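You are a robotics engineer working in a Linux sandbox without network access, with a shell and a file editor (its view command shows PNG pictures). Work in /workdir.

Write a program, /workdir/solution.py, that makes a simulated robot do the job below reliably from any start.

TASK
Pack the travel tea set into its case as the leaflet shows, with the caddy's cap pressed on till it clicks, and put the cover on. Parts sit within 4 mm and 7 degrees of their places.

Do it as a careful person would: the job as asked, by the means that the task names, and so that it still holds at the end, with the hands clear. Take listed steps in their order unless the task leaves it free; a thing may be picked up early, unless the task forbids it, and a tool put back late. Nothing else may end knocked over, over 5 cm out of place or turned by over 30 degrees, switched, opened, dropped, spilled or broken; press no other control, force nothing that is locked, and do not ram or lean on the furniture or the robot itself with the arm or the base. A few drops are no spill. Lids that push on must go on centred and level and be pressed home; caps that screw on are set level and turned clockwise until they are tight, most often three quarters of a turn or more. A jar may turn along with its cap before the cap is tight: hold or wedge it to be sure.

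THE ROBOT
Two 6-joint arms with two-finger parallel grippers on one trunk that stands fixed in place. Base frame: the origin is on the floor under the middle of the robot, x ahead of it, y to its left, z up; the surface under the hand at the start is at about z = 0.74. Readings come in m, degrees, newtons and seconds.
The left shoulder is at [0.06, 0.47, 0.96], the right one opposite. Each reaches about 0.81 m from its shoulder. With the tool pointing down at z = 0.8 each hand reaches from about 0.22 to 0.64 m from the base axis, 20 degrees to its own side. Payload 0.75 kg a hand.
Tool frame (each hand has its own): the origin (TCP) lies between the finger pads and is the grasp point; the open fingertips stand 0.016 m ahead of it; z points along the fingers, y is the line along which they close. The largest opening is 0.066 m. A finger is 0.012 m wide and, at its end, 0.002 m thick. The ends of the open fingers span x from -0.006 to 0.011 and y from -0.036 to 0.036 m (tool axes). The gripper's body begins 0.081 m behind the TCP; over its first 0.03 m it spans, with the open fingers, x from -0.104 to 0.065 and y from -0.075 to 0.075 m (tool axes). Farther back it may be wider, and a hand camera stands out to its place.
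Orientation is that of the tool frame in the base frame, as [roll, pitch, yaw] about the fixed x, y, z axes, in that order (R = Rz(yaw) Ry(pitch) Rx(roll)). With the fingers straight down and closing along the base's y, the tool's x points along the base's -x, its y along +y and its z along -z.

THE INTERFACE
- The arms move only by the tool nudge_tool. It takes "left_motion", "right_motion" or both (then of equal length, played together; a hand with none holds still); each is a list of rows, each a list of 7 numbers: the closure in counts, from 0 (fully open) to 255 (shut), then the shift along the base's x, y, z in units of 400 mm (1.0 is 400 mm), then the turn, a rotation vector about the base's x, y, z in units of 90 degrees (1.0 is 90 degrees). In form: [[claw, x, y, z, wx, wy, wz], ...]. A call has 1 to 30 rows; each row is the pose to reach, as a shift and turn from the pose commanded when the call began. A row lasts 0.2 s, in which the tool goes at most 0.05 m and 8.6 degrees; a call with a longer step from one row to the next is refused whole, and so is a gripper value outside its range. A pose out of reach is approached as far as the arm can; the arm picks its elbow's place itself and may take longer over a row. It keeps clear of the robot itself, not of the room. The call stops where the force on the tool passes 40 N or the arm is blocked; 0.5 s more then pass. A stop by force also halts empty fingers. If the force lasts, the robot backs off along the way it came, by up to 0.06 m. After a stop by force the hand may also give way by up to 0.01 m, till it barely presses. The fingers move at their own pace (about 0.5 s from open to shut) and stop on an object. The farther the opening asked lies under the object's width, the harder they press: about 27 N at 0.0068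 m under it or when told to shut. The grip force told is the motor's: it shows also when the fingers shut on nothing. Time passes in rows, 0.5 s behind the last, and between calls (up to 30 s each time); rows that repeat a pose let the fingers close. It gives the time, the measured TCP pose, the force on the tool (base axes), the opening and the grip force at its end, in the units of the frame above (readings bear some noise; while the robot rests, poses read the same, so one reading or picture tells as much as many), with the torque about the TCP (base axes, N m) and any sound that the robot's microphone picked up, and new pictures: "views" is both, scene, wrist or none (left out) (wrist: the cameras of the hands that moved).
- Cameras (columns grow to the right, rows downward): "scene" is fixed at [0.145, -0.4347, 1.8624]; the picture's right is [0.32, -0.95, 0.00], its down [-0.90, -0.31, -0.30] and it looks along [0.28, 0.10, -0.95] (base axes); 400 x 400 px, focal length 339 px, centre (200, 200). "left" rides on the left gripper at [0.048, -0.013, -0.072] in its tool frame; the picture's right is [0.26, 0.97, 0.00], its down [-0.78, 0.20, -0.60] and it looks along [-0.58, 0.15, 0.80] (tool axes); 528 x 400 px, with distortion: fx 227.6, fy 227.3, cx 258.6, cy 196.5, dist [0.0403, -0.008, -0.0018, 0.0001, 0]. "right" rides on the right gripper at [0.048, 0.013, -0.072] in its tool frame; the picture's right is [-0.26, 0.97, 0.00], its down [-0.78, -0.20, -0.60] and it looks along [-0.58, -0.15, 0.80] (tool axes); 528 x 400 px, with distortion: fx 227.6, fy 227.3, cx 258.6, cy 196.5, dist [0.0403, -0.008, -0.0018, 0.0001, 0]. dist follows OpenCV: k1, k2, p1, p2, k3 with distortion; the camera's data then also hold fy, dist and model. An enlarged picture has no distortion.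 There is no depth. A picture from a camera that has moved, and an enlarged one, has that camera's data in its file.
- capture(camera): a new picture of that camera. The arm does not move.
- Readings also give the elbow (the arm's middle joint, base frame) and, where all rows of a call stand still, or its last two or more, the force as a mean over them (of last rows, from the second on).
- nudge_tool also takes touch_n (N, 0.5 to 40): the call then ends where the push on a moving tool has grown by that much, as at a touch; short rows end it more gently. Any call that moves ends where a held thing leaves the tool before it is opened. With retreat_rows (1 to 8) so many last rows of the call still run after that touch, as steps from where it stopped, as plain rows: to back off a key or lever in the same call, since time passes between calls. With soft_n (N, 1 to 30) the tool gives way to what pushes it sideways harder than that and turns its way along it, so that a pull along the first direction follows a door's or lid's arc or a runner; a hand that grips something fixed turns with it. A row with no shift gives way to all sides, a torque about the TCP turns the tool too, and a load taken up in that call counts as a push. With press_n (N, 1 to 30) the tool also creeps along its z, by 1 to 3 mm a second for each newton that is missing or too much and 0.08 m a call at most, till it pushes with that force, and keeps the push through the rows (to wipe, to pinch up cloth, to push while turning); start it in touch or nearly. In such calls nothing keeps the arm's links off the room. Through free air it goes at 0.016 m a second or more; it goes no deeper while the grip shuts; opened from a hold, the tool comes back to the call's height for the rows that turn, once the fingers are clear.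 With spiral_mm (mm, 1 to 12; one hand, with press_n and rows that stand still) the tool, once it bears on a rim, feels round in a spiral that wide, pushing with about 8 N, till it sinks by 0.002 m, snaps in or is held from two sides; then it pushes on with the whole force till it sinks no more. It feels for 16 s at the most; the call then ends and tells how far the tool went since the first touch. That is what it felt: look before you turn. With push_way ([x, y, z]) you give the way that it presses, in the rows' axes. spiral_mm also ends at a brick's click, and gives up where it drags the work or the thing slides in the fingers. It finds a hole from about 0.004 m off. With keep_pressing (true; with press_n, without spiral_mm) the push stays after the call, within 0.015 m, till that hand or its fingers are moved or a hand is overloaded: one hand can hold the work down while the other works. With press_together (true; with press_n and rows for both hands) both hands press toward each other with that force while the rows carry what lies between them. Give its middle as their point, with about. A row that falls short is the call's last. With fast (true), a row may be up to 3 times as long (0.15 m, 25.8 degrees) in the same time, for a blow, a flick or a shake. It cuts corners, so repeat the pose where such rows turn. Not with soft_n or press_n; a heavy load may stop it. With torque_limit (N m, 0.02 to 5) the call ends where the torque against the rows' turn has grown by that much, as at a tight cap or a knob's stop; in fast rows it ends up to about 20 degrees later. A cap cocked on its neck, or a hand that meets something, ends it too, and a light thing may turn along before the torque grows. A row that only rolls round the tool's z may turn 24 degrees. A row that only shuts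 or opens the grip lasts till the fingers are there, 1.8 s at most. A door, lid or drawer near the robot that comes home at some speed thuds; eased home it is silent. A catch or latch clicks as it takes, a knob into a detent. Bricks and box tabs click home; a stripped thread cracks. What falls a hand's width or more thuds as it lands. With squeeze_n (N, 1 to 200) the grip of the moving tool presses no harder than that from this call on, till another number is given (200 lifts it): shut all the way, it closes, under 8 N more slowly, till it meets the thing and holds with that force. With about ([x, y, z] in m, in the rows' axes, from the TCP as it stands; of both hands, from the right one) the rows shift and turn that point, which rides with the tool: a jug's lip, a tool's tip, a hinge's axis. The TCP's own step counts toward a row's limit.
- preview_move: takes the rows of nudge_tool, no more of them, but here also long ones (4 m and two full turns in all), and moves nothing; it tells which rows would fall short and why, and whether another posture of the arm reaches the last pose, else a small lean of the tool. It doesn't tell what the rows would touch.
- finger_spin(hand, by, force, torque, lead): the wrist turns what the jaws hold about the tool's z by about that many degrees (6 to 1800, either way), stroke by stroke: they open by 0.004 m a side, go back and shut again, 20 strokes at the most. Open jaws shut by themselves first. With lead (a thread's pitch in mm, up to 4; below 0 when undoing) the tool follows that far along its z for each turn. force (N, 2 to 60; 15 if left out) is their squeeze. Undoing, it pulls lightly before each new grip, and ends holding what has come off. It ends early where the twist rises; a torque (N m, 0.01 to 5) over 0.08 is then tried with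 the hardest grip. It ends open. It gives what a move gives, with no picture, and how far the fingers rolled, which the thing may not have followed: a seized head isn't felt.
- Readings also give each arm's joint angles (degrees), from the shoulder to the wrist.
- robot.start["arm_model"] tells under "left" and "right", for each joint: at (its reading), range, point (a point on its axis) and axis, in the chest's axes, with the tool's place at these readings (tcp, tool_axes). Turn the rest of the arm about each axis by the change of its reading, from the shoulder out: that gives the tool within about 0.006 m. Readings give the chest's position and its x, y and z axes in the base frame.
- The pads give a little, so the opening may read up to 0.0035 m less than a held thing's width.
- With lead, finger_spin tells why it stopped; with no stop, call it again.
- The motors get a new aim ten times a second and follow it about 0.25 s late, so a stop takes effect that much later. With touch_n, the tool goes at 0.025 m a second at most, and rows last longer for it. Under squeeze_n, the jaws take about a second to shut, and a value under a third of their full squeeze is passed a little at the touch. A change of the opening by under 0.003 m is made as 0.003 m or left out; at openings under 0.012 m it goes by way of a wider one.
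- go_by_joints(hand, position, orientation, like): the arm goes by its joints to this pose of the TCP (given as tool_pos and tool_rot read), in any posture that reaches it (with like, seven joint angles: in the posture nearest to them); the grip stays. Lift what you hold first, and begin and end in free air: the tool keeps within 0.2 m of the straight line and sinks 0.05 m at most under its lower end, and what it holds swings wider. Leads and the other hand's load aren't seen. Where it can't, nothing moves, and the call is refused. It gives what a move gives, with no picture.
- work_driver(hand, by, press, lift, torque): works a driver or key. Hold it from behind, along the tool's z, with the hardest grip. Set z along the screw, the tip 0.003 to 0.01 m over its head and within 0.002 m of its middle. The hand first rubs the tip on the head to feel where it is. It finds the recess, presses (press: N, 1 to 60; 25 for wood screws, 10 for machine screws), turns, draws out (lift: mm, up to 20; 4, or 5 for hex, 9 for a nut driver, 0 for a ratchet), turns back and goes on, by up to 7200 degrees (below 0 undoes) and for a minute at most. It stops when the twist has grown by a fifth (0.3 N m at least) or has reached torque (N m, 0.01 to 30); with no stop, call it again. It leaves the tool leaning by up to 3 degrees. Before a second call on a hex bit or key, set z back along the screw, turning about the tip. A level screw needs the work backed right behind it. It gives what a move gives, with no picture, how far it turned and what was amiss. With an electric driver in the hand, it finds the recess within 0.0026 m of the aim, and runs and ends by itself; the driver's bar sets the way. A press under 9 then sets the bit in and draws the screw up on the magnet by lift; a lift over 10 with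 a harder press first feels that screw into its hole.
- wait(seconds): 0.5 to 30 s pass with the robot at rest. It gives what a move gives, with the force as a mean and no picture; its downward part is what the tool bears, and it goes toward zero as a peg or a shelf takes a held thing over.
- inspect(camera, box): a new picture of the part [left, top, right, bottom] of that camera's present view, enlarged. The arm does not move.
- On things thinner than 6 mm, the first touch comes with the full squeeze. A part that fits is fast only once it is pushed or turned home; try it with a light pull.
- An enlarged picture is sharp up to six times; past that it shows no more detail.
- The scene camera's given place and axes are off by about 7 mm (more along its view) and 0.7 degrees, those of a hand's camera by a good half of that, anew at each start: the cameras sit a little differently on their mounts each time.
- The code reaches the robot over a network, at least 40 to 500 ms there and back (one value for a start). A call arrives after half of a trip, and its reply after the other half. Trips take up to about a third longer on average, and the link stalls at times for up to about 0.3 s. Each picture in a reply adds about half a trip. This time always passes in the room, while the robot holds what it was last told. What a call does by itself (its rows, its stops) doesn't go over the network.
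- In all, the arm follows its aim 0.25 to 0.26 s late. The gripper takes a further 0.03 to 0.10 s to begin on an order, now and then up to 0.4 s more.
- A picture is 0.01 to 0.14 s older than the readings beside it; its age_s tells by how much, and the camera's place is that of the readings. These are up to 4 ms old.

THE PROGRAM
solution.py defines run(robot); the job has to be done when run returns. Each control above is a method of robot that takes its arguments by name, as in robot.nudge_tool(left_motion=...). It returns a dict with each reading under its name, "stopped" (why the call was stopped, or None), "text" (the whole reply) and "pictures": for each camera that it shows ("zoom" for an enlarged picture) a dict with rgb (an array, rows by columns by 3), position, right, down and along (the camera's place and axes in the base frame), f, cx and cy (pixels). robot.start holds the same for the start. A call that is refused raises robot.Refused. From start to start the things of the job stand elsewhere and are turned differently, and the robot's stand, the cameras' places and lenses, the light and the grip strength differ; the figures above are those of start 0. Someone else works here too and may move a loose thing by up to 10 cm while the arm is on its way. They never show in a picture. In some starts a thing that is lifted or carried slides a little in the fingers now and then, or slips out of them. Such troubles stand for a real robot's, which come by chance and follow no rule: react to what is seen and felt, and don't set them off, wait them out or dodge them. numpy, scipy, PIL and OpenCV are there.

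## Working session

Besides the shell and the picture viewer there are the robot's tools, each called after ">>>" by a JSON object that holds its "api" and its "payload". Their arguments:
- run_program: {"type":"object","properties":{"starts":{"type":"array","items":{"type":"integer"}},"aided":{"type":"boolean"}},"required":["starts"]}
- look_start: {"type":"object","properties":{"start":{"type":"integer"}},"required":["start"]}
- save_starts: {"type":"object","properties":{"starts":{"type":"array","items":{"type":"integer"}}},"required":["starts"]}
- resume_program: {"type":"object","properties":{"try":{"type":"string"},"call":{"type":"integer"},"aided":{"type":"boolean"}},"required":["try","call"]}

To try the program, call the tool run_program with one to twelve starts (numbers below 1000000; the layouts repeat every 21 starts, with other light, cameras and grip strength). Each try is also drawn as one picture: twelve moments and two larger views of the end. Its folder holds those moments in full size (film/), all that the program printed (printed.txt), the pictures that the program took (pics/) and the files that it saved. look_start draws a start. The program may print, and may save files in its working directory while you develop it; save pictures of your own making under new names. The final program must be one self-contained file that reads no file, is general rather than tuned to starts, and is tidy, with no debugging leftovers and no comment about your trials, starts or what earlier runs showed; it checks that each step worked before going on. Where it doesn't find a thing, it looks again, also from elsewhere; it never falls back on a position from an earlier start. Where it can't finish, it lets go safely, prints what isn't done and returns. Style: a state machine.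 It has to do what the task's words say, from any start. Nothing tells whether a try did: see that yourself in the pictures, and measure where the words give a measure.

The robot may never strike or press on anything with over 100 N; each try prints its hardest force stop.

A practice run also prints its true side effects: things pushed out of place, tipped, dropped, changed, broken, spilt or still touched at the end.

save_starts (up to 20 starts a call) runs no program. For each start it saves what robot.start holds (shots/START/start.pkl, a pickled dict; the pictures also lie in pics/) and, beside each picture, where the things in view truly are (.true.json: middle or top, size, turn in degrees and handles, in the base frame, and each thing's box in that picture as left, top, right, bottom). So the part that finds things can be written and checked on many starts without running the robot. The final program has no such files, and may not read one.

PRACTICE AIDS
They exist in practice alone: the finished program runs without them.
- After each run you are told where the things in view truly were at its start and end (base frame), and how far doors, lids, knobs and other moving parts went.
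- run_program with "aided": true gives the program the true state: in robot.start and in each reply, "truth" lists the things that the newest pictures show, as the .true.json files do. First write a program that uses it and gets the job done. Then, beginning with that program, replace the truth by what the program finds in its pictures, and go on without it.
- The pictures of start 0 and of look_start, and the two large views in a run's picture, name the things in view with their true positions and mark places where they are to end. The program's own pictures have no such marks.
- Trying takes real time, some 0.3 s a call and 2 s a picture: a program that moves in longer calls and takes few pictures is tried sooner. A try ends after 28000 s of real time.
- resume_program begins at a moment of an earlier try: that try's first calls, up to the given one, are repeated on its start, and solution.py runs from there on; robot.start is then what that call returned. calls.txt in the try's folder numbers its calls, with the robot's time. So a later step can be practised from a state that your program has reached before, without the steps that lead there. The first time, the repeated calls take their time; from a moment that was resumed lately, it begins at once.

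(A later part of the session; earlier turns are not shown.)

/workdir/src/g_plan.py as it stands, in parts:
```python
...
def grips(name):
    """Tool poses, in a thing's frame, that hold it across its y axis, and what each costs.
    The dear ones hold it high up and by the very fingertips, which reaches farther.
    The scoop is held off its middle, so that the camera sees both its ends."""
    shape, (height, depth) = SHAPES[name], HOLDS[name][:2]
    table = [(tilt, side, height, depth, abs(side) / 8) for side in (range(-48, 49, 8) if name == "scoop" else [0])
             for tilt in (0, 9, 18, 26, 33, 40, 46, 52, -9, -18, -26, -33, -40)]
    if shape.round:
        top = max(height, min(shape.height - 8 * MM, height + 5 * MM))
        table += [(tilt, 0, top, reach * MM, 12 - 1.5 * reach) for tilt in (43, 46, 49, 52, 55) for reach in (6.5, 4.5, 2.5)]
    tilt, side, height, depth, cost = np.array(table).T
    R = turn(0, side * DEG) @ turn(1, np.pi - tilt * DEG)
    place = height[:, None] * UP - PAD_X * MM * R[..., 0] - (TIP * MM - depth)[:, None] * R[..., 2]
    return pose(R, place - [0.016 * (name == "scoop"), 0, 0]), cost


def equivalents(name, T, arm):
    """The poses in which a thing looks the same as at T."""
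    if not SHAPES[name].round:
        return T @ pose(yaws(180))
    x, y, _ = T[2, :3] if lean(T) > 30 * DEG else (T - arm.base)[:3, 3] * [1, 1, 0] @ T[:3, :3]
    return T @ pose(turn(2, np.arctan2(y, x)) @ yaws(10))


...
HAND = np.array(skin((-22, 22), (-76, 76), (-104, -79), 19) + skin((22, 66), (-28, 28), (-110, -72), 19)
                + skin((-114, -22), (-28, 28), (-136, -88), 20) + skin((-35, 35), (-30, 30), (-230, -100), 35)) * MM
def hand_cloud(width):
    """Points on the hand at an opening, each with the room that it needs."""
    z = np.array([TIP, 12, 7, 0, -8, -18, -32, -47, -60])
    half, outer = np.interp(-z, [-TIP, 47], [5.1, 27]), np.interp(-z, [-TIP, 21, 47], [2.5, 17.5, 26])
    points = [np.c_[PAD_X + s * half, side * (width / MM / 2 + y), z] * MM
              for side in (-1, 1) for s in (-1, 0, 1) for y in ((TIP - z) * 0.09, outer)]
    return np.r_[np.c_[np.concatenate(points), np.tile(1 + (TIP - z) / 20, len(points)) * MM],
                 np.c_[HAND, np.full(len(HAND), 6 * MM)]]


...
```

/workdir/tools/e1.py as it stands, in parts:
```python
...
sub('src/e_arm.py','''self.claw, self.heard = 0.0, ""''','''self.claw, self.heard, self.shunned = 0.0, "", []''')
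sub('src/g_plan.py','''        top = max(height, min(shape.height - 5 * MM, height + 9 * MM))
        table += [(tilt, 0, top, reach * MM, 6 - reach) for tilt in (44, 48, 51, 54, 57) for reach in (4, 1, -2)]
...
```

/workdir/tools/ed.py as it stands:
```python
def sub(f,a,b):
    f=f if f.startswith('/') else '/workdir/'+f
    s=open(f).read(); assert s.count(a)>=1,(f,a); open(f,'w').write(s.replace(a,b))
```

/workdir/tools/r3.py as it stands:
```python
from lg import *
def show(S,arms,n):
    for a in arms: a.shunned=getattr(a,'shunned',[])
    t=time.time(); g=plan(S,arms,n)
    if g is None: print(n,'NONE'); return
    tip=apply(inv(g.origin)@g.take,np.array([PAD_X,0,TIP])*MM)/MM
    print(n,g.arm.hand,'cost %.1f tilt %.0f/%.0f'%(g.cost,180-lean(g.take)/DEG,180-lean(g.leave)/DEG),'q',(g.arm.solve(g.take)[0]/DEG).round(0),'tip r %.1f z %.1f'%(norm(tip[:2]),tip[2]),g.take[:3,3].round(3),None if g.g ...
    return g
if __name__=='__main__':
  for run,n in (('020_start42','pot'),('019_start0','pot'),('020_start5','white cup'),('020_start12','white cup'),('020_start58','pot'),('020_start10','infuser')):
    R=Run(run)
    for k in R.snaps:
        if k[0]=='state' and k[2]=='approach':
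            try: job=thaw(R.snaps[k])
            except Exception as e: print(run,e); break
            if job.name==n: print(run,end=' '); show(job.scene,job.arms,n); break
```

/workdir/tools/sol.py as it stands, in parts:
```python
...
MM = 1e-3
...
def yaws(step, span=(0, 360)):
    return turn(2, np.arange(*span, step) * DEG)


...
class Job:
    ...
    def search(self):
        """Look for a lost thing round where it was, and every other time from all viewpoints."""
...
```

```bash
cd /workdir/tools && python - <<'EOF'
from ed import sub
sub('src/g_plan.py','np.arctan2(y, x)) @ yaws(10))','np.arctan2(y, x)) @ yaws(6))')
sub('src/g_plan.py','np.full(len(HAND), 6 * MM)','np.full(len(HAND), 5 * MM)')
sub('src/g_plan.py','12 - 1.5 * reach','18 - 2.5 * reach')
EOF
python r3.py; cd ..; cut -c1-170 runs/020_start19/trace.txt | grep -v ' miss ' | head -120
```

```text
020_start42 pot left cost 23.6 tilt 49/49 q [-35.  71.  36.  14.  25. -18.] tip r 1.9 z 35.3 [0.67 0.07 0.79] [0.34 0.   0.75] 1.7s
019_start0 pot left cost 13.1 tilt 49/49 q [-32.  71.  35.   1.  25.  -0.] tip r 4.9 z 32.6 [0.67 0.08 0.79] [0.34 0.   0.75] 1.2s
020_start5 white cup right cost 5.5 tilt 12/52 q [ 74.  65.  38. -12.  72. -89.] tip r 5.5 z 24.7 [0.26 0.1  0.78] None 1.3s
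020_start12 white cup right cost 5.2 tilt 12/52 q [  73.   50.   68.  -13.   58. -107.] tip r 5.5 z 24.7 [0.26 0.04 0.78] None 1.3s
020_start58 pot left cost 7.2 tilt 40/40 q [-34.  69.  37.   1.  34.  -0.] tip r 5.8 z 26.1 [0.66 0.07 0.78] [0.35 0.   0.75] 0.5s
020_start10 infuser left cost 7.2 tilt 40/40 q [-34.  68.  38.  -0.  34.  -0.] tip r 2.9 z 30.1 [0.66 0.07 0.79] [0.34 0.   0.75] 0.4s
0 survey None w=65.9 f=[-0.3  1.1 -0.3]
== scoop left cost 7.0 tilt 12/12 [0.31, -0.105, 0.74] t=73 cpu=40 wall=199
   look 45: 6 seen | scoop 0.89 [ 2.6 -0.9 -4.6] tilt 0/18 yaw -0.8 
   look 47: 4 seen | scoop 0.89 [ 2.7 -0.6 -4.3] tilt 0/18 yaw -0.8 
51 carry scoop w=20.8 f=[-0.1 -0.5  0.7]
   look 53: 4 seen  | held 0.80 [1.4 0.3 1.2] tilt 8/19 yaw -0.6 grip [-0.1  0.9  7.7  6.4 -4.4 -0.4]
54 line_up scoop w=20.8 f=[-1.7  0.6  2. ]
   look 55: 4 seen  | held 0.80 [ 0.7 -0.5  0.5] tilt 8/18 yaw -0.3 grip [-0.   0.1  0.1  0.3 -0.  -0. ]
   look 57: 3 seen  | held 0.80 [0.3 0.8 0.9] tilt 8/18 yaw -0.4 grip [-0.1  0.   0.1  0.4 -0.   0. ]
57 set_down scoop w=20.8 f=[ 0.9 -2.3  4.1]
59 release scoop w=20.5 f=[-8.4  7.3 13.2]
   look 63: 5 seen | scoop 0.86 [ 1.7 -2.6 -4.6] tilt 0/20 yaw -1.3 
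== scoop left cost 6.0 tilt 9/9 [0.445, 0.0, 0.74] t=148 cpu=44 wall=236
   look 68: 6 seen | scoop 0.86 [ 1.5 -2.4 -4.7] tilt 0/20 yaw -0.9 
   look 70: 4 seen | scoop 0.86 [ 1.5 -2.1 -4.5] tilt 0/20 yaw -1.0 
73 carry scoop w=21.9 f=[-3.5  5.8  3.2]
   look 75: 5 seen  | held 0.66 [ 0.  -1.8 -3.5] tilt 1/24 yaw -0.3 grip [ 0.6  0.7  3.2  1.1 -0.7  0.6]
77 line_up scoop w=21.6 f=[-12.   17.   -0.1]
   look 78: 5 seen  | held 0.74 [ 1.7 -6.7 -2.5] tilt 0/23 yaw -0.4 grip [ 0.5  0.6  3.7  1.4 -1.1  0.6]
   look 80: 3 seen  | held 0.75 [ 1.9 -6.5 -3. ] tilt 0/23 yaw -0.8 grip [ 0.5  0.6  3.8  1.1 -1.2  0.5]
80 set_down scoop w=21.6 f=[ 2.  -1.2  3.3]
82 release scoop w=21.6 f=[-11.2  13.9   4.2]
   look 86: 5 seen | scoop 0.93 [ 2.3 -4.1  0.1] tilt 0/0 yaw -0.2 
== scoop right cost 3.2 tilt 8/8 seat t=184 cpu=49 wall=263
   look 94: 5 seen LOST {'green cup'} | scoop 0.96 [ 2.3 -4.4  0.1] tilt 0/0 yaw -0.2 
   look 96: 3 seen LOST {'green cup', 'cap'} | scoop 0.95 [ 1.4 -4.3  0.2] tilt 0/0 yaw -0.2 
100 carry scoop w=20.8 f=[10.5 12.7  3.6]
   look 102: 5 seen LOST {'green cup', 'cap'}  | held 0.86 [ 1.7 -4.1 -0.3] tilt 1/0 yaw -0.1 grip [ 2.3  0.   3.   0.   0.5 -0.7]
104 line_up scoop w=20.8 f=[ 9.3  7.3 -3.3]
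   look 105: 3 seen LOST {'green cup', 'cap'} | case 0.87 [ 0.6 -3.8 -0.4] tilt 0/0 yaw 0.0 | held 0.83 [ 0.9 -4.8 -1.1] tilt 0/0 yaw 0.3 grip [ 2.  -0.   2.8 -0.1  0.8 -
   look 107: 2 seen LOST {'green cup', 'cap'} | case 0.85 [ 0.5 -3.3 -0.4] tilt 0/0 yaw 0.0 | held 0.83 [ 1.4 -4.2 -1.5] tilt 0/1 yaw 0.3 grip [ 2.3  0.   2.7 -0.2  0.5 -
   look 109: 2 seen LOST {'green cup', 'cap'} | case 0.82 [ 0.4 -3.2 -0.4] tilt 0/0 yaw 0.1 | held 0.87 [ 1.8 -2.9 -0.8] tilt 1/1 yaw 0.2 grip [ 2.4 -0.   3.   0.1  0.3 -
109 insert scoop w=20.8 f=[0.  1.9 2.8]
   look 113: 2 seen LOST {'green cup', 'cap'}  | held 0.86 [ 1.2 -4.6 -0.2] tilt 1/0 yaw 0.3 grip [ 0.8 -0.   3.1  0.3  1.  -0.3]
113 release scoop w=20.8 f=[2.2 0.8 9. ]
   look 117: 3 seen LOST {'green cup', 'cap'} | scoop 0.91 [-0.4 -5.1  0.1] tilt 2/0 yaw -0.9 
117 search green cup w=34.0 f=[-1.6  0.7 -5.5]
   look 124: 4 seen LOST {'green cup', 'cap'}  
   look 126: 6 seen LOST {'green cup', 'cap'}  
   look 128: 5 seen LOST {'green cup', 'cap'}  
== scoop right cost 0.3 tilt 2/0 seat t=267 cpu=54 wall=313
   look 135: 3 seen | scoop 0.94 [-0.  -5.6  0.1] tilt 2/0 yaw -0.7 
   look 137: 3 seen | scoop 0.97 [ 0.1 -3.2  0.2] tilt 2/0 yaw -0.7 
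141 carry scoop w=20.8 f=[ 2.  -0.2  3.6]
   look 143: 3 seen  | held 0.86 [ 2.5 -3.9 -0.5] tilt 1/2 yaw -0.1 grip [ 0.1 -0.2  1.6 -1.2 -1.2 -0.1]
144 line_up scoop w=20.8 f=[-8.4 -4.7  0. ]
   look 145: 3 seen | case 0.91 [ 0.7 -4.1 -0.4] tilt 0/0 yaw -0.9 | held 0.83 [ 2.2 -4.2 -1.1] tilt 0/1 yaw 0.2 grip [ 0.1 -0.2  1.6 -1.2 -1.2 -0.1]
   look 147: 3 seen | case 0.87 [ 0.5 -3.9 -0.4] tilt 0/0 yaw -0.9 | held 0.85 [ 2.  -3.1 -1. ] tilt 0/1 yaw -0.6 grip [ 0.2 -0.3  1.7 -1.3 -1.4 -0.1]
   look 149: 3 seen | case 0.84 [ 0.9 -3.4 -0.4] tilt 0/0 yaw -0.8 | held 0.88 [ 2.1 -3.3 -1.1] tilt 0/1 yaw -0.1 grip [ 0.7 -0.3  1.8 -1.1 -1.7 -0.2]
149 insert scoop w=20.8 f=[1.  1.5 3.6]
   look 154: 3 seen  | held 0.88 [ 2.6 -2.8 -1.1] tilt 0/1 yaw -0.9 grip [ 0.8 -0.3  1.7 -0.9 -1.8 -0.1]
154 release scoop w=20.8 f=[-3.9 -2.5  4.6]
   look 158: 3 seen | scoop 0.96 [ 0.9 -2.9 -1.1] tilt 0/0 yaw -0.7 
158 accept scoop w=33.8 f=[-0.6 -1.2 -5.1]
== white cup right cost 0.0 tilt 0/0 seat t=316 cpu=57 wall=344
   look 163: 6 seen | white cup 0.97 [ 2.1 -3.  -0.5] tilt 0/0 
   look 165: 6 seen | white cup 0.95 [ 1.8 -3.1 -0.4] tilt 0/0 
168 carry white cup w=44.8 f=[-1.1 -0.8  4.3]
   look 170: 4 seen  | held 0.86 [ 3.  -3.9  0.9] tilt 1/0 grip [ 0.   0.1 -0.1  0.1  0.6 -0.1]
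171 line_up white cup w=44.8 f=[10.9  6.6 -2.7]
   look 172: 3 seen | case 0.92 [ 0.8 -4.7 -0.4] tilt 0/0 yaw -0.9 | held 0.93 [ 1.7 -4.9  0.5] tilt 1/1 grip [ 0.3 -0.1 -0.8 -0.6  0.3 -0. ]
   look 174: 2 seen | case 0.89 [ 1.3 -4.5 -0.4] tilt 0/0 yaw -1.0 | held 0.93 [ 1.6 -4.4  0.3] tilt 0/1 grip [ 0.3 -0.1 -0.8 -0.5  0.2 -0.1]
   look 176: 2 seen | case 0.88 [ 1.4 -4.5 -0.4] tilt 0/0 yaw -1.0 | held 0.93 [ 2.5 -4.6  0.2] tilt 0/0 grip [ 0.3 -0.  -0.7 -0.3  0.4 -0.1]
176 insert white cup w=44.8 f=[2.4 1.4 3.5]
   look 180: 2 seen  | held 0.90 [ 1.6 -4.9  0.7] tilt 0/0 grip [ 0.3  0.  -0.8 -0.2  0.5 -0.1]
180 release white cup w=44.8 f=[-0.5 -0.7  8.8]
   look 184: 2 seen | white cup 0.98 [ 1.7 -3.5 -1.3] tilt 0/0 
184 accept white cup w=57.8 f=[-0.3  0.4 -6.3]
== green cup right cost 1.4 tilt 26/26 seat t=354 cpu=61 wall=373
   look 189: 5 seen | green cup 0.98 [ 3.  -3.3 -0.3] tilt 0/0 
   look 191: 5 seen | green cup 0.97 [ 2.4 -3.6  0. ] tilt 0/0 
194 carry green cup w=45.1 f=[ -8.7 -16.8   2.2]
   look 196: 4 seen  | held 0.91 [ 4.  -3.7 -0.3] tilt 0/1 grip [-0.5  0.2 -0.6  0.1  0.2  0.1]
198 line_up green cup w=45.1 f=[ 7.6  9.5 -3.1]
   look 199: 3 seen | case 0.86 [ 1.5 -3.5 -0.4] tilt 0/0 yaw -1.3 | held 0.83 [ 4.2 -3.2  0.5] tilt 0/0 grip [-0.6  0.  -0.5  0.1  0.1  0.1]
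   look 201: 2 seen | case 0.83 [ 1.6 -4.4 -0.4] tilt 0/0 yaw -1.2 | held 0.89 [ 3.2 -4.1 -0.1] tilt 0/1 grip [-0.6  0.  -0.6  0.2  0.1  0.2]
   look 203: 2 seen | case 0.83 [ 1.3 -4.7 -0.4] tilt 0/0 yaw -1.1 | held 0.91 [ 2.9 -4.2  0.2] tilt 0/1 grip [-0.6  0.  -0.6  0.2  0.1  0.2]
203 insert green cup w=45.1 f=[0.  0.9 3.8]
   look 207: 2 seen LOST {'infuser'}  | held 0.96 [ 3.1 -4.3  0.1] tilt 0/0 grip [-0.6  0.1 -0.5  0.2 -0.   0.1]
207 release green cup w=45.1 f=[ 0.3 -0.4  7.5]
   look 211: 2 seen LOST {'infuser'} | green cup 0.97 [ 4.1 -4.3 -0.9] tilt 1/0 
211 search infuser w=58.1 f=[ 7.8  6.3 -5.2]
   look 217: 5 seen LOST {'infuser'}  
   look 219: 5 seen LOST {'infuser'}  
   look 221: 5 seen LOST {'infuser'}  
221 accept green cup w=65.6 f=[-8.7  9.9 -1.4]
== blue cup left cost 3.2 tilt 0/0 [0.31, -0.015, 0.74] t=421 cpu=75 wall=428
   look 225: 5 seen | blue cup 0.98 [ 3.9 -3.4 -0.7] tilt 0/0 
   look 227: 6 seen | blue cup 0.98 [ 4.1 -3.3 -0.5] tilt 0/0 
230 carry blue cup w=44.8 f=[ 2.1 -1.2  5.9]
   look 232: 4 seen  | held 0.80 [ 4.  -3.5 -0.1] tilt 0/0 grip [-0.5  0.1  1.1  0.3  0.4  0.1]
233 line_up blue cup w=44.8 f=[-6.9 13.2  0.5]
   look 234: 3 seen  | held 0.95 [ 1.6 -2.9 -0.1] tilt 0/0 grip [-0.6  0.1  1.6  0.5  0.3  0.1]
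   look 236: 2 seen  | held 0.91 [ 1.2 -2.6  1. ] tilt 0/0 grip [-0.7  0.1  1.7  0.4  0.   0.2]
236 set_down blue cup w=44.8 f=[ 1.1 -1.   2.2]
238 release blue cup w=44.8 f=[-0.9  1.4  7.4]
   look 242: 4 seen | blue cup 0.99 [ 2.2 -2.8 -0.1] tilt 0/0 
== blue cup right cost 0.0 tilt 0/0 seat t=463 cpu=77 wall=454
   look 250: 4 seen | blue cup 0.98 [ 2.3 -2.8 -0.4] tilt 0/0 
   look 252: 4 seen | blue cup 0.99 [ 2.3 -2.8 -0.1] tilt 0/0 
255 carry blue cup w=45.4 f=[ 0.1 -0.5  5.6]
   look 257: 3 seen  | held 0.79 [ 3.  -3.1  0.3] tilt 1/0 grip [ 0.3  0.1 -0.4 -0.2  0.8 -0.1]
258 line_up blue cup w=45.4 f=[11.   9.4 -2.4]
   look 259: 3 seen | case 0.90 [ 0.4 -4.5 -0.5] tilt 0/0 yaw -0.8 | held 0.92 [ 2.1 -4.2 -0.1] tilt 0/1 grip [ 0.3  0.  -0.3 -0.2  0.9 -0.1]
   look 261: 2 seen | case 0.90 [ 0.6 -4.6 -0.5] tilt 0/0 yaw -0.9 | held 0.80 [ 2.  -4.5  0. ] tilt 1/1 grip [ 0.2 -0.  -0.1 -0.3  0.4 -0.1]
   look 263: 2 seen | case 0.86 [ 0.6 -4.4 -0.5] tilt 0/0 yaw -0.9 | held 0.95 [ 1.8 -4.6  0.5] tilt 0/1 grip [ 0.2 -0.   0.  -0.3  0.3 -0.1]
263 insert blue cup w=45.4 f=[1.1 1.6 3.5]
   look 267: 2 seen  | held 0.95 [ 2.5 -4.5  0.2] tilt 0/0 grip [ 0.3  0.  -0.1 -0.2  0.2 -0.1]
267 release blue cup w=45.4 f=[0.2 0.5 6.3]
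   look 271: 3 seen | blue cup 0.96 [ 1.9 -3.5 -1.6] tilt 0/0 
271 accept blue cup w=58.3 f=[ 0.8 -0.5 -5.9]
== black cup left cost 3.2 tilt 1/0 [0.31, -0.015, 0.74] t=514 cpu=80 wall=488
   look 279: 3 seen | black cup 1.00 [ 3.9 -3.4  0.3] tilt 1/0 
   look 281: 6 seen | black cup 0.95 [ 3.5 -3.5  0.3] tilt 1/0 
284 carry black cup w=45.4 f=[-4.1  3.   4.7]
   look 286: 3 seen  | held 0.91 [ 3.6 -3.5 -1.5] tilt 0/0 grip [ 0.6 -0.1 -2.6 -0.7 -0.1  0.2]
288 line_up black cup w=45.4 f=[-8.6 15.5 -0.8]
   look 289: 3 seen  | held 0.95 [ 1.6 -2.4  0.5] tilt 1/0 grip [-0.1  0.2 -0.  -0.2  0.3  0.2]
   look 291: 2 seen  | held 0.96 [ 1.7 -2.5 -0.1] tilt 1/1 grip [ 0.1  0.1 -0.6  0.1  1.3  0.2]
291 set_down black cup w=45.4 f=[-0.8  0.5  3.3]
```

```bash
cd /workdir/tools && cat > an.py <<'EOF'
import sys,glob,re
# anomalies in traces:  an.py 020 [context]
for f in sorted(glob.glob(f'/workdir/runs/{sys.argv[1]}*/trace.txt')):
    L=[l.rstrip() for l in open(f)]; print('#####',f.split('/')[-2]); lost=set(); seq=[]; prev=''
    for l in L:
        m=re.search(r"LOST (\{.*?\})",l); now=eval(m.group(1)) if m else set() if 'look' in l else lost
        if now-lost: seq.append('[lost %s @%s]'%(','.join(now-lost),l.split()[1].rstrip(':')))
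        lost=now
        if l.startswith('=='):
            w=l.split(' cost ')[0][3:].rsplit(' ',1); c=float(l.split(' cost ')[1].split()[0])
            seq.append(('' if w[0]==prev else '| '+w[0]+' ')+w[1][0].upper()+('s' if ' seat ' in l else 't')+('(%.0f)'%c if c>8 else '')); prev=w[0]
        elif re.match(r'\d+ (search|retry|withdraw|make_room|recover|press|survey|finish)',l): seq.append('%s@%s'%(l.split()[1],l.split()[0]))
        elif 'BLOCKED' in l: seq.append('<'+l.strip()[:110]+'>')
        elif 'TEXT' in l and not re.search('snap',l): seq.append('<'+l.strip()[5:70]+'>')
        elif l.startswith(('END','Trace','Not done')) or 'Error' in l: seq.append('\n'+l[:200])
    print(' '.join(seq))
EOF
python an.py 020
```

```text
##### 020_start10
survey@0 | scoop Lt Rs | white cup Rs | green cup Rs | black cup Rs | blue cup Lt Rs | caddy Rs | pot Lt Rs | pitcher Lt Rs | cap Rs | infuser Lt Rs | lid Lt Rs | cover Rs finish@552 
END calls=555 t=1076 cpu=88 wall=908 left: [] {}
##### 020_start11
survey@0 | scoop Lt Rs | white cup Rs | green cup Rs | blue cup Lt Rs | black cup Lt Rs withdraw@248 Rs | caddy Lt Rs | pitcher Lt Rs [lost infuser @366] search@391 | pot Lt Rs | cap Lt Rs | infuser Ls Rs | lid Lt Rs | cover Rs finish@662 
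END calls=665 t=1238 cpu=138 wall=1058 left: [] {'black cup': 3, ('search', 'infuser'): 2}
##### 020_start12
survey@0 | scoop Lt Rs | green cup Rs | white cup Rs <129 right hand out of reach, approached as far as the arm can: ro> <BLOCKED 129 ('out of reach',) ['settle', 'straight', 'straight', 'follow', '_send']> recover@129 Rs <137 right hand out of reach, approached as far as the arm can: ro> <BLOCKED 137 ('out of reach',) ['settle', 'straight', 'straight', 'follow', '_send']> recover@137 Rs <145 right hand out of reach, approached as far as the arm can: ro> <BLOCKED 145 ('out of reach',) ['settle', 'straight', 'straight', 'follow', '_send']> recover@145 Rs <153 right hand out of reach, approached as far as the arm can: ro> <BLOCKED 153 ('out of reach',) ['settle', 'straight', 'straight', 'follow', '_send']> recover@153 Rs <161 right hand out of reach, approached as far as the arm can: ro> <BLOCKED 161 ('out of reach',) ['settle', 'straight', 'straight', 'follow', '_send']> recover@161 Rs <169 right hand out of reach, approached as far as the arm can: ro> <BLOCKED 169 ('out of reach',) ['settle', 'straight', 'straight', 'follow', '_send']> recover@169 Rs <177 right hand out of reach, approached as far as the arm can: ro> <BLOCKED 177 ('out of reach',) ['settle', 'straight', 'straight', 'follow', '_send']> recover@177 
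END calls=178 t=382 cpu=66 wall=389 left: ['blue cup', 'white cup', 'black cup', 'pot', 'pitcher', 'caddy', 'cap', 'infuser', 'lid', 'cover'] {'white cup': 7, 'blocked': 7}
##### 020_start13
survey@0 | scoop Lt [lost blue cup @45] search@62 Rs Rs Rs retry@162 | white cup Rs | black cup Lt Rs | blue cup Lt Rs | green cup Rs | caddy Lt Rs | pitcher Lt Rs | pot Lt Rs | cap Lt Rs | infuser Lt Rs | lid Lt Rs | cover Rs finish@719 
END calls=722 t=1563 cpu=124 wall=1246 left: [] {'scoop': 4, ('search', 'blue cup'): 2, ('retry', 'scoop'): 1}
##### 020_start19
survey@0 | scoop Lt Lt Rs [lost green cup @94] [lost cap @96] search@117 Rs | white cup Rs | green cup Rs [lost infuser @207] search@211 | blue cup Lt Rs | black cup Lt Rs | pitcher Lt <345 stopped in row 7 (left hand): the held thing left the tool; t> <BLOCKED 345 ('stopped in row 7 (left hand): the held thing left the tool; the commanded pose ['step', 'carry',> recover@345 search@345 [lost pitcher @348] Lt Rs | pot Lt Rs | caddy Lt withdraw@467 Lt Rs | cap Lt [lost infuser @528] Rs search@579 | infuser Rs <608 stopped in row 14 (right hand): the held thing left the tool;> <BLOCKED 608 ('stopped in row 14 (right hand): the held thing left the tool; the commanded po ['step', 'carry',> recover@608 search@608 [lost infuser @611] Rs | lid Lt Rs | cover Rs finish@736 
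END calls=739 t=1335 cpu=137 wall=1105 left: [] {'scoop': 4, ('search', 'green cup'): 2, ('search', 'infuser'): 6, 'pitcher': 3, 'blocked': 2, ('search', 'pitcher'): 2, 'caddy': 3}
##### 020_start42
survey@0 | scoop Rs Rs | white cup Rs | black cup Rs | green cup Rs | blue cup Rs withdraw@184 Rs | caddy Rs | pitcher Lt Rs | pot Lt(18) withdraw@312 [lost pot @314] search@314 make_room@316 search@316 make_room@322 make_room@322 search@322 make_room@324 make_room@324 finish@324 
END calls=328 t=619 cpu=79 wall=566 left: ['pot', 'cap', 'infuser', 'lid', 'cover'] {'pot': 6, ('search', 'pot'): 6, 'room': 5}
##### 020_start5
survey@0 | scoop Lt Rs | green cup Rs | white cup Rs <132 right hand out of reach, approached as far as the arm can: ro> <BLOCKED 132 ('out of reach',) ['approach', 'straight', 'straight', 'follow', '_send']> recover@132 Rs <138 right hand out of reach, approached as far as the arm can: ro> <BLOCKED 138 ('out of reach',) ['approach', 'straight', 'straight', 'follow', '_send']> recover@138 Rs <144 right hand out of reach, approached as far as the arm can: ro> <BLOCKED 144 ('out of reach',) ['approach', 'straight', 'straight', 'follow', '_send']> recover@144 Rs <150 right hand out of reach, approached as far as the arm can: ro> <BLOCKED 150 ('out of reach',) ['approach', 'straight', 'straight', 'follow', '_send']> recover@150 Rs <156 right hand out of reach, approached as far as the arm can: ro> <BLOCKED 156 ('out of reach',) ['approach', 'straight', 'straight', 'follow', '_send']> recover@156 Rs <162 right hand out of reach, approached as far as the arm can: ro> <BLOCKED 162 ('out of reach',) ['approach', 'straight', 'straight', 'follow', '_send']> recover@162 Rs <168 right hand out of reach, approached as far as the arm can: ro> <BLOCKED 168 ('out of reach',)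 ['approach', 'straight', 'straight', 'follow', '_send']> recover@168 
END calls=169 t=328 cpu=63 wall=360 left: ['blue cup', 'white cup', 'black cup', 'pot', 'pitcher', 'caddy', 'cap', 'infuser', 'lid', 'cover'] {'white cup': 7, 'blocked': 7}
##### 020_start58
survey@0 | scoop Lt [lost blue cup,green cup @57] search@63 Rs [lost lid @87] search@103 | white cup Rs | green cup Rs | black cup Rs | blue cup Lt Rs | caddy Rs | pitcher Lt Rs | pot Lt Rs | cap Lt Rs | infuser Rs | lid Lt Rs | cover Rs finish@559 
END calls=562 t=950 cpu=93 wall=864 left: [] {('search', 'green cup'): 2, ('search', 'lid'): 2}
```

```bash
cd /workdir && f(){ grep -v ' miss ' runs/$1/trace.txt | cut -c1-200 | grep -n -B$3 -A$4 -m1 "$2" ; echo; }; f 020_start19 'BLOCKED 345' 6 12; f 020_start19 'BLOCKED 608' 6 10; f 020_start19 '^467 withdraw' 3 4;  f 020_start11 '^248 withdraw' 3 4; f 020_start42 '^184 withdraw' 3 4; cd tools; python lg.py 020_start19 338 346; python lg.py 020_start19 601 609
```

```text
136-331 accept black cup w=58.3 f=[-1.2 -0.9 -5. ]
137-== pitcher left cost 3.2 tilt 0/0 [0.31, -0.015, 0.74] t=620 cpu=85 wall=571
138-   look 339: 5 seen | pitcher 0.97 [ 5.  -4.2 -0.2] tilt 0/0 
139-   look 341: 5 seen | pitcher 0.92 [ 5.2 -4.3 -0.1] tilt 0/0 
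140-344 carry pitcher w=51.6 f=[-10.9   3.1   3.2]
141-   TEXT 345 stopped in row 7 (left hand): the held thing left the tool; the commanded pose is now the measured one
142:   BLOCKED 345 ('stopped in row 7 (left hand): the held thing left the tool; the commanded pose ['step', 'carry', 'lift', 'follow', '_send']
143-345 recover pitcher w=0.0 f=[-7.3  2.4  0.1]
144-345 search pitcher w=0.0 f=[-7.3  2.4  0.1]
145-   look 348: 2 seen LOST {'pitcher'}  
146-   look 350: 3 seen LOST {'pitcher'}  
147-   look 352: 3 seen LOST {'pitcher'}  
148-== pitcher left cost 3.2 tilt 0/0 [0.31, -0.015, 0.74] t=659 cpu=86 wall=601
149-   look 356: 5 seen | pitcher 0.97 [ 5.7 -5.2 -0.2] tilt 0/0 
150-   look 358: 5 seen | pitcher 0.91 [ 5.9 -5.3  0.1] tilt 0/0 
151-361 carry pitcher w=51.8 f=[ 4.2 -2.2  3.7]
152-   look 363: 4 seen  | held 0.88 [ 4.9 -5.8  0.8] tilt 1/1 grip [0.2 0.2 2.  0.2 0.1 0.2]
153-365 line_up pitcher w=51.8 f=[  6.3 -10.4  -2.7]
154-   look 366: 3 seen  | held 0.94 [ 1.8 -3.3 -0.3] tilt 0/0 grip [0.2 0.2 2.  0.2 0.1 0.1]

264-== infuser right cost 2.4 tilt 33/33 seat t=1090 cpu=108 wall=930
265-   look 599: 3 seen | infuser 0.83 [ 3.9 -5.6  0.4] tilt 0/0 
266-   look 601: 2 seen | infuser 0.88 [ 4.5 -5.2  0.3] tilt 0/0 
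267-605 carry infuser w=52.4 f=[3.9 3.8 2.2]
268-   look 607: 3 seen  | held 0.91 [ 4.9 -5.6 -3.5] tilt 1/1 grip [-1.7  0.1 -2.7 -0.1 -0.1 -0.1]
269-   TEXT 608 stopped in row 14 (right hand): the held thing left the tool; the commanded pose is now the measured one
270:   BLOCKED 608 ('stopped in row 14 (right hand): the held thing left the tool; the commanded po ['step', 'carry', 'travel', 'follow', '_send']
271-608 recover infuser w=0.0 f=[-3.3 -2.6  0.1]
272-608 search infuser w=0.0 f=[-3.3 -2.6  0.1]
273-   look 611: 2 seen LOST {'infuser'}  
274-   look 613: 2 seen LOST {'infuser'}  
275-   look 615: 2 seen LOST {'infuser'}  
276-615 preview infuser w=65.9 f=[-15.6  -7.6  -3. ]
277-   look 617: 3 seen | case 0.85 [ 0.8 -5.6 -0.4] tilt 0/0 yaw -0.9 
278-   look 618: 3 seen | pot UNSEEN [ 1.9 -5.8 -0.5] tilt 0/0 
279-== infuser right cost 0.6 tilt 16/9 seat t=1142 cpu=126 wall=975
280-   look 621: 3 seen | infuser 0.83 [ 2.5 -5.6 -0.7] tilt 24/24 

198-== caddy left cost 7.0 tilt 40/40 [0.31, -0.015, 0.74] t=839 cpu=95 wall=763
199-   look 462: 1 seen | caddy 0.92 [ 3.8 -6.5 -0.3] tilt 0/0 
200-   look 464: 1 seen | caddy 0.92 [ 4.2 -6.8 -0.3] tilt 0/0 
201:467 withdraw caddy w=62.1 f=[-10.    5.3  -1. ]
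202-   look 469: 1 seen | caddy 0.91 [ 4.  -6.8 -0.3] tilt 0/0 
203-== caddy left cost 7.0 tilt 40/40 [0.31, -0.015, 0.74] t=866 cpu=96 wall=782
204-   look 472: 1 seen | caddy 0.89 [ 4.  -6.4 -0.3] tilt 0/0 
205-   look 474: 1 seen | caddy 0.90 [ 4.2 -6.6 -0.3] tilt 0/0 

95-== black cup right cost 0.0 tilt 0/0 seat t=449 cpu=79 wall=461
96-   look 242: 3 seen | black cup 1.00 [ 0.6  1.7 -0.1] tilt 0/0 
97-   look 244: 2 seen | black cup 0.98 [0.6 2.1 0.1] tilt 0/0 
98:248 withdraw black cup w=63.6 f=[ -5.3 -11.2   2.4]
99-   look 250: 3 seen | black cup 1.00 [0.7 1.8 0.1] tilt 0/0 
100-== black cup right cost 0.0 tilt 0/0 seat t=484 cpu=80 wall=477
101-   look 253: 3 seen | black cup 1.00 [0.7 1.9 0.1] tilt 0/0 
102-   look 255: 2 seen | black cup 0.98 [0.7 2.2 0.2] tilt 0/0 

71-== blue cup right cost 0.8 tilt 18/18 seat t=326 cpu=56 wall=358
72-   look 180: 5 seen | blue cup 0.96 [ 4.7 -1.7 -0.3] tilt 0/0 
73-   look 182: 5 seen | blue cup 0.92 [ 4.4 -2.6 -0.2] tilt 0/0 
74:184 withdraw blue cup w=63.2 f=[3.3 4.6 2.4]
75-   look 186: 5 seen | blue cup 0.97 [ 4.4 -1.6 -0.3] tilt 0/0 
76-== blue cup right cost 0.8 tilt 18/18 seat t=345 cpu=57 wall=369
77-   look 189: 5 seen | blue cup 0.98 [ 4.1 -1.2 -0.4] tilt 0/0 
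78-   look 191: 5 seen | blue cup 0.92 [ 3.7 -2.1 -0.3] tilt 0/0 

338 approach l 3 d [-2.  0.  7.] [-0. -1.  0.] p [586.  300.9 873.2] q [ 18.  48.  51.  -2.  83. -53.] f [19. -6. -0.] w65.9  
339 capture approach
340 approach l 6 d [ -2.  -1. -58.] [0. 1. 0.] p [585.2 299.2 827.3] q [ 19.  50.  55.  -2.  76. -53.] f [1. 1. 3.] w65.9  
341 capture approach
342 approach l 3 d [ 1.  2. -8.] [-0.  0.  0.] p [585.1 299.4 819.8] q [ 19.  51.  56.  -2.  75. -53.] f [-1.  1.  2.] w65.9  
343 approach l 5 d [  0.  -0. -21.] [-0.  0. -1.] p [585.6 299.5 798.7] q [ 19.  53.  56.  -2.  73. -53.] f [-1.  0.  3.] w65.9  
344 grasp l 2 d [0. 0. 0.] [0. 0. 0.] p [585.9 299.4 798.5] q [ 19.  53.  56.  -2.  73. -53.] f [-11.   3.   3.] w51.6  
345 carry l 11 d [ 3. -0. 98.] [-0. -2.  0.] p [584.7 299.8 854. ] q [ 19.  49.  52.  -2.  81. -53.] f [-7.  2.  0.] w0.0 STOP 
346 search l 2 d [0. 0. 0.] [0. 0. 0.] p [585.6 299.7 854. ] q [ 19.  49.  52.  -2.  81. -53.] f [-4.  2.  0.] w65.9  
601 capture approach
602 approach r 5 d [  6.   7. -14.] [ 0.  0. -0.] p [496.6  63.4 808. ] q [50. 60. 46.  3. 41. -1.] f [-14. -17.   2.] w65.9  
603 approach r 3 d [-1. -1.  3.] [-0. -0.  0.] p [496.1  63.6 807.8] q [50. 60. 46.  4. 41. -1.] f [ 5.  8. -0.] w65.9  
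604 approach r 4 d [  6.   7. -15.] [-0. -0.  0.] p [501.5  69.2 796.5] q [50. 64. 40.  3. 42. -2.] f [-14. -17.   3.] w65.9  
605 grasp r 2 d [0. 0. 0.] [0. 0. 0.] p [503.3  70.8 798. ] q [50. 64. 40.  3. 42. -2.] f [4. 4. 2.] w52.4  
606 carry r 11 d [  0.   2. 101.] [ 2. -1.  0.] p [501.7  71.8 879.6] q [50. 59. 35.  3. 52. -2.] f [-4. -5. -5.] w52.1  
607 capture carry
608 carry r 15 d [   7. -200.  -18.] [ -1.   3. -35.] p [ 509.  -125.7  876.5] q [ 42.  30.  89. -21.  33.  41.] f [-3. -3.  0.] w0.0 STOP 
609 search r 2 d [0. 0. 0.] [0. 0. 0.] p [ 509.4 -125.5  876.7] q [ 42.  30.  89. -21.  33.  41.] f [1. 1. 1.] w65.9  
```

```bash
cd /workdir/tools; python lg.py 020_start19 460 468; python lg.py 020_start11 240 249; python lg.py 020_start42 176 185; cat ../runs/020_start19/printed.txt | cut -c1-600
```

```text
460 approach l 16 d [  54. -332. -106.] [ -3. -17. -33.] p [635.  158.8 839.1] q [ 26.  47.  67.  16.  30. -30.] f [-12.   6.   3.] w62.1  
461 approach l 3 d [ 1.  3. 14.] [-1. -1.  1.] p [634.9 158.5 839.3] q [ 26.  47.  67.  17.  30. -30.] f [ 4. -3. -5.] w62.1  
462 capture approach
463 approach l 6 d [ 22. -21. -46.] [0. 1. 0.] p [659.7 141.3 806.7] q [ 26.  57.  54.  14.  32. -27.] f [-17.   9.   2.] w62.1  
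464 capture approach
465 approach l 4 d [ 5. -4. -8.] [-0.  0.  0.] p [664.  137.4 799.1] q [ 27.  59.  52.  14.  33. -27.] f [-16.   9.   4.] w62.1  
466 approach l 5 d [ 10.  -8. -15.] [ 0. -0.  0.] p [675.3 129.1 784.4] q [ 27.  65.  43.  13.  35. -25.] f [-18.  10.   3.] w62.1  
467 approach l 3 d [ 2. -1. 15.] [-0. -1.  0.] p [676.6 128.6 788. ] q [ 27.  65.  42.  12.  36. -25.] f [-10.   5.  -1.] w62.1  
468 withdraw l 9 d [-35.  36.  59.] [ 0.  0. -0.] p [639.5 158.4 846.1] q [ 26.  47.  66.  16.  31. -29.] f [17. -8. -4.] w62.1  
240 approach r 17 d [-174.  341. -104.] [ 0.  0. 46.] p [310.7 -17.7 854.1] q [61. 39. 70.  1. 71.  1.] f [ -7. -12.   1.] w63.6  
241 approach r 3 d [-1.  2.  8.] [ 0. -1. -1.] p [309.8 -16.7 855.4] q [61. 39. 70.  1. 71.  2.] f [-1. -2. -2.] w63.6  
242 capture approach
243 approach r 6 d [ -3.  -4. -56.] [-1.  1.  0.] p [308.7 -17.6 812.2] q [61. 42. 73.  1. 65.  1.] f [2. 2. 3.] w63.6  
244 capture approach
245 approach r 4 d [ 3.  6. -9.] [ 1. -1.  0.] p [307.8 -15.1 800.1] q [61. 44. 73.  1. 63.  2.] f [-4. -9.  2.] w63.6  
246 approach r 3 d [ 5. -2. -1.] [-0.  0. -1.] p [307.8 -14.9 798.4] q [61. 44. 73.  1. 63.  2.] f [-5. -9.  3.] w63.6  
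247 approach r 3 d [ 0. -1. -0.] [-0.  0.  0.] p [308.9 -15.  798.3] q [61. 44. 73.  1. 63.  2.] f [-4. -5.  2.] w63.6  
248 approach r 5 d [ -4.  -3. -21.] [-1.  0.  0.] p [306.9 -18.3 775.7] q [61. 47. 73.  1. 62.  2.] f [ -5. -11.   2.] w63.6  
249 withdraw r 9 d [ 1.  3. 88.] [ 1. -0.  0.] p [307.7 -17.5 848.8] q [61. 41. 69.  1. 73.  2.] f [ 1.  0. -5.] w63.6  
176 approach r 11 d [ 0. -2.  6.] [-0. -0. -0.] p [ 486.9 -254.6  842.4] q [28. 33. 84. -3. 64.  1.] f [-1. -0. -6.] w58.1  
177 approach r 2 d [0. 0. 0.] [0. 0. 0.] p [ 488.3 -254.4  844. ] q [28. 33. 84. -3. 63.  1.] f [ 2.  2. -5.] w63.2  
178 approach r 13 d [-88. 305.   9.] [ 13. -13.  30.] p [407.1  47.1 859.4] q [57. 49. 53. -3. 59.  0.] f [-2. -4.  2.] w63.2  
179 approach r 3 d [ 2. -3. -2.] [-0.  1. -1.] p [405.9  45.7 857.1] q [57. 49. 53. -3. 60.  1.] f [-4. -5.  1.] w63.2  
180 capture approach
181 approach r 6 d [ 10.  13. -43.] [ 0. -1.  1.] p [414.7  58.  814.2] q [57. 57. 47. -3. 58.  0.] f [-10. -15.   2.] w63.2  
182 capture approach
183 approach r 4 d [  5.   1. -11.] [ 0.  0. -1.] p [417.2  60.1 802.9] q [57. 58. 46. -2. 58.  0.] f [-10. -16.   2.] w63.2  
184 approach r 5 d [ -3.   9. -16.] [-0. -0.  1.] p [422.3  67.4 789. ] q [57. 62. 42. -3. 57.  1.] f [3. 5. 2.] w63.2  
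185 withdraw r 9 d [-10. -23.  83.] [ 1. -1. -1.] p [408.6  47.3 856. ] q [57. 50. 53. -3. 59.  1.] f [10. 17. -3.] w63.2  
736 finish cover w=27.8 f=[-0.2  0.6 -5.7]
END calls=739 t=1335 cpu=137 wall=1105 left: [] {'scoop': 4, ('search', 'green cup'): 2, ('search', 'infuser'): 6, 'pitcher': 3, 'blocked': 2, ('search', 'pitcher'): 2, 'caddy': 3}
```

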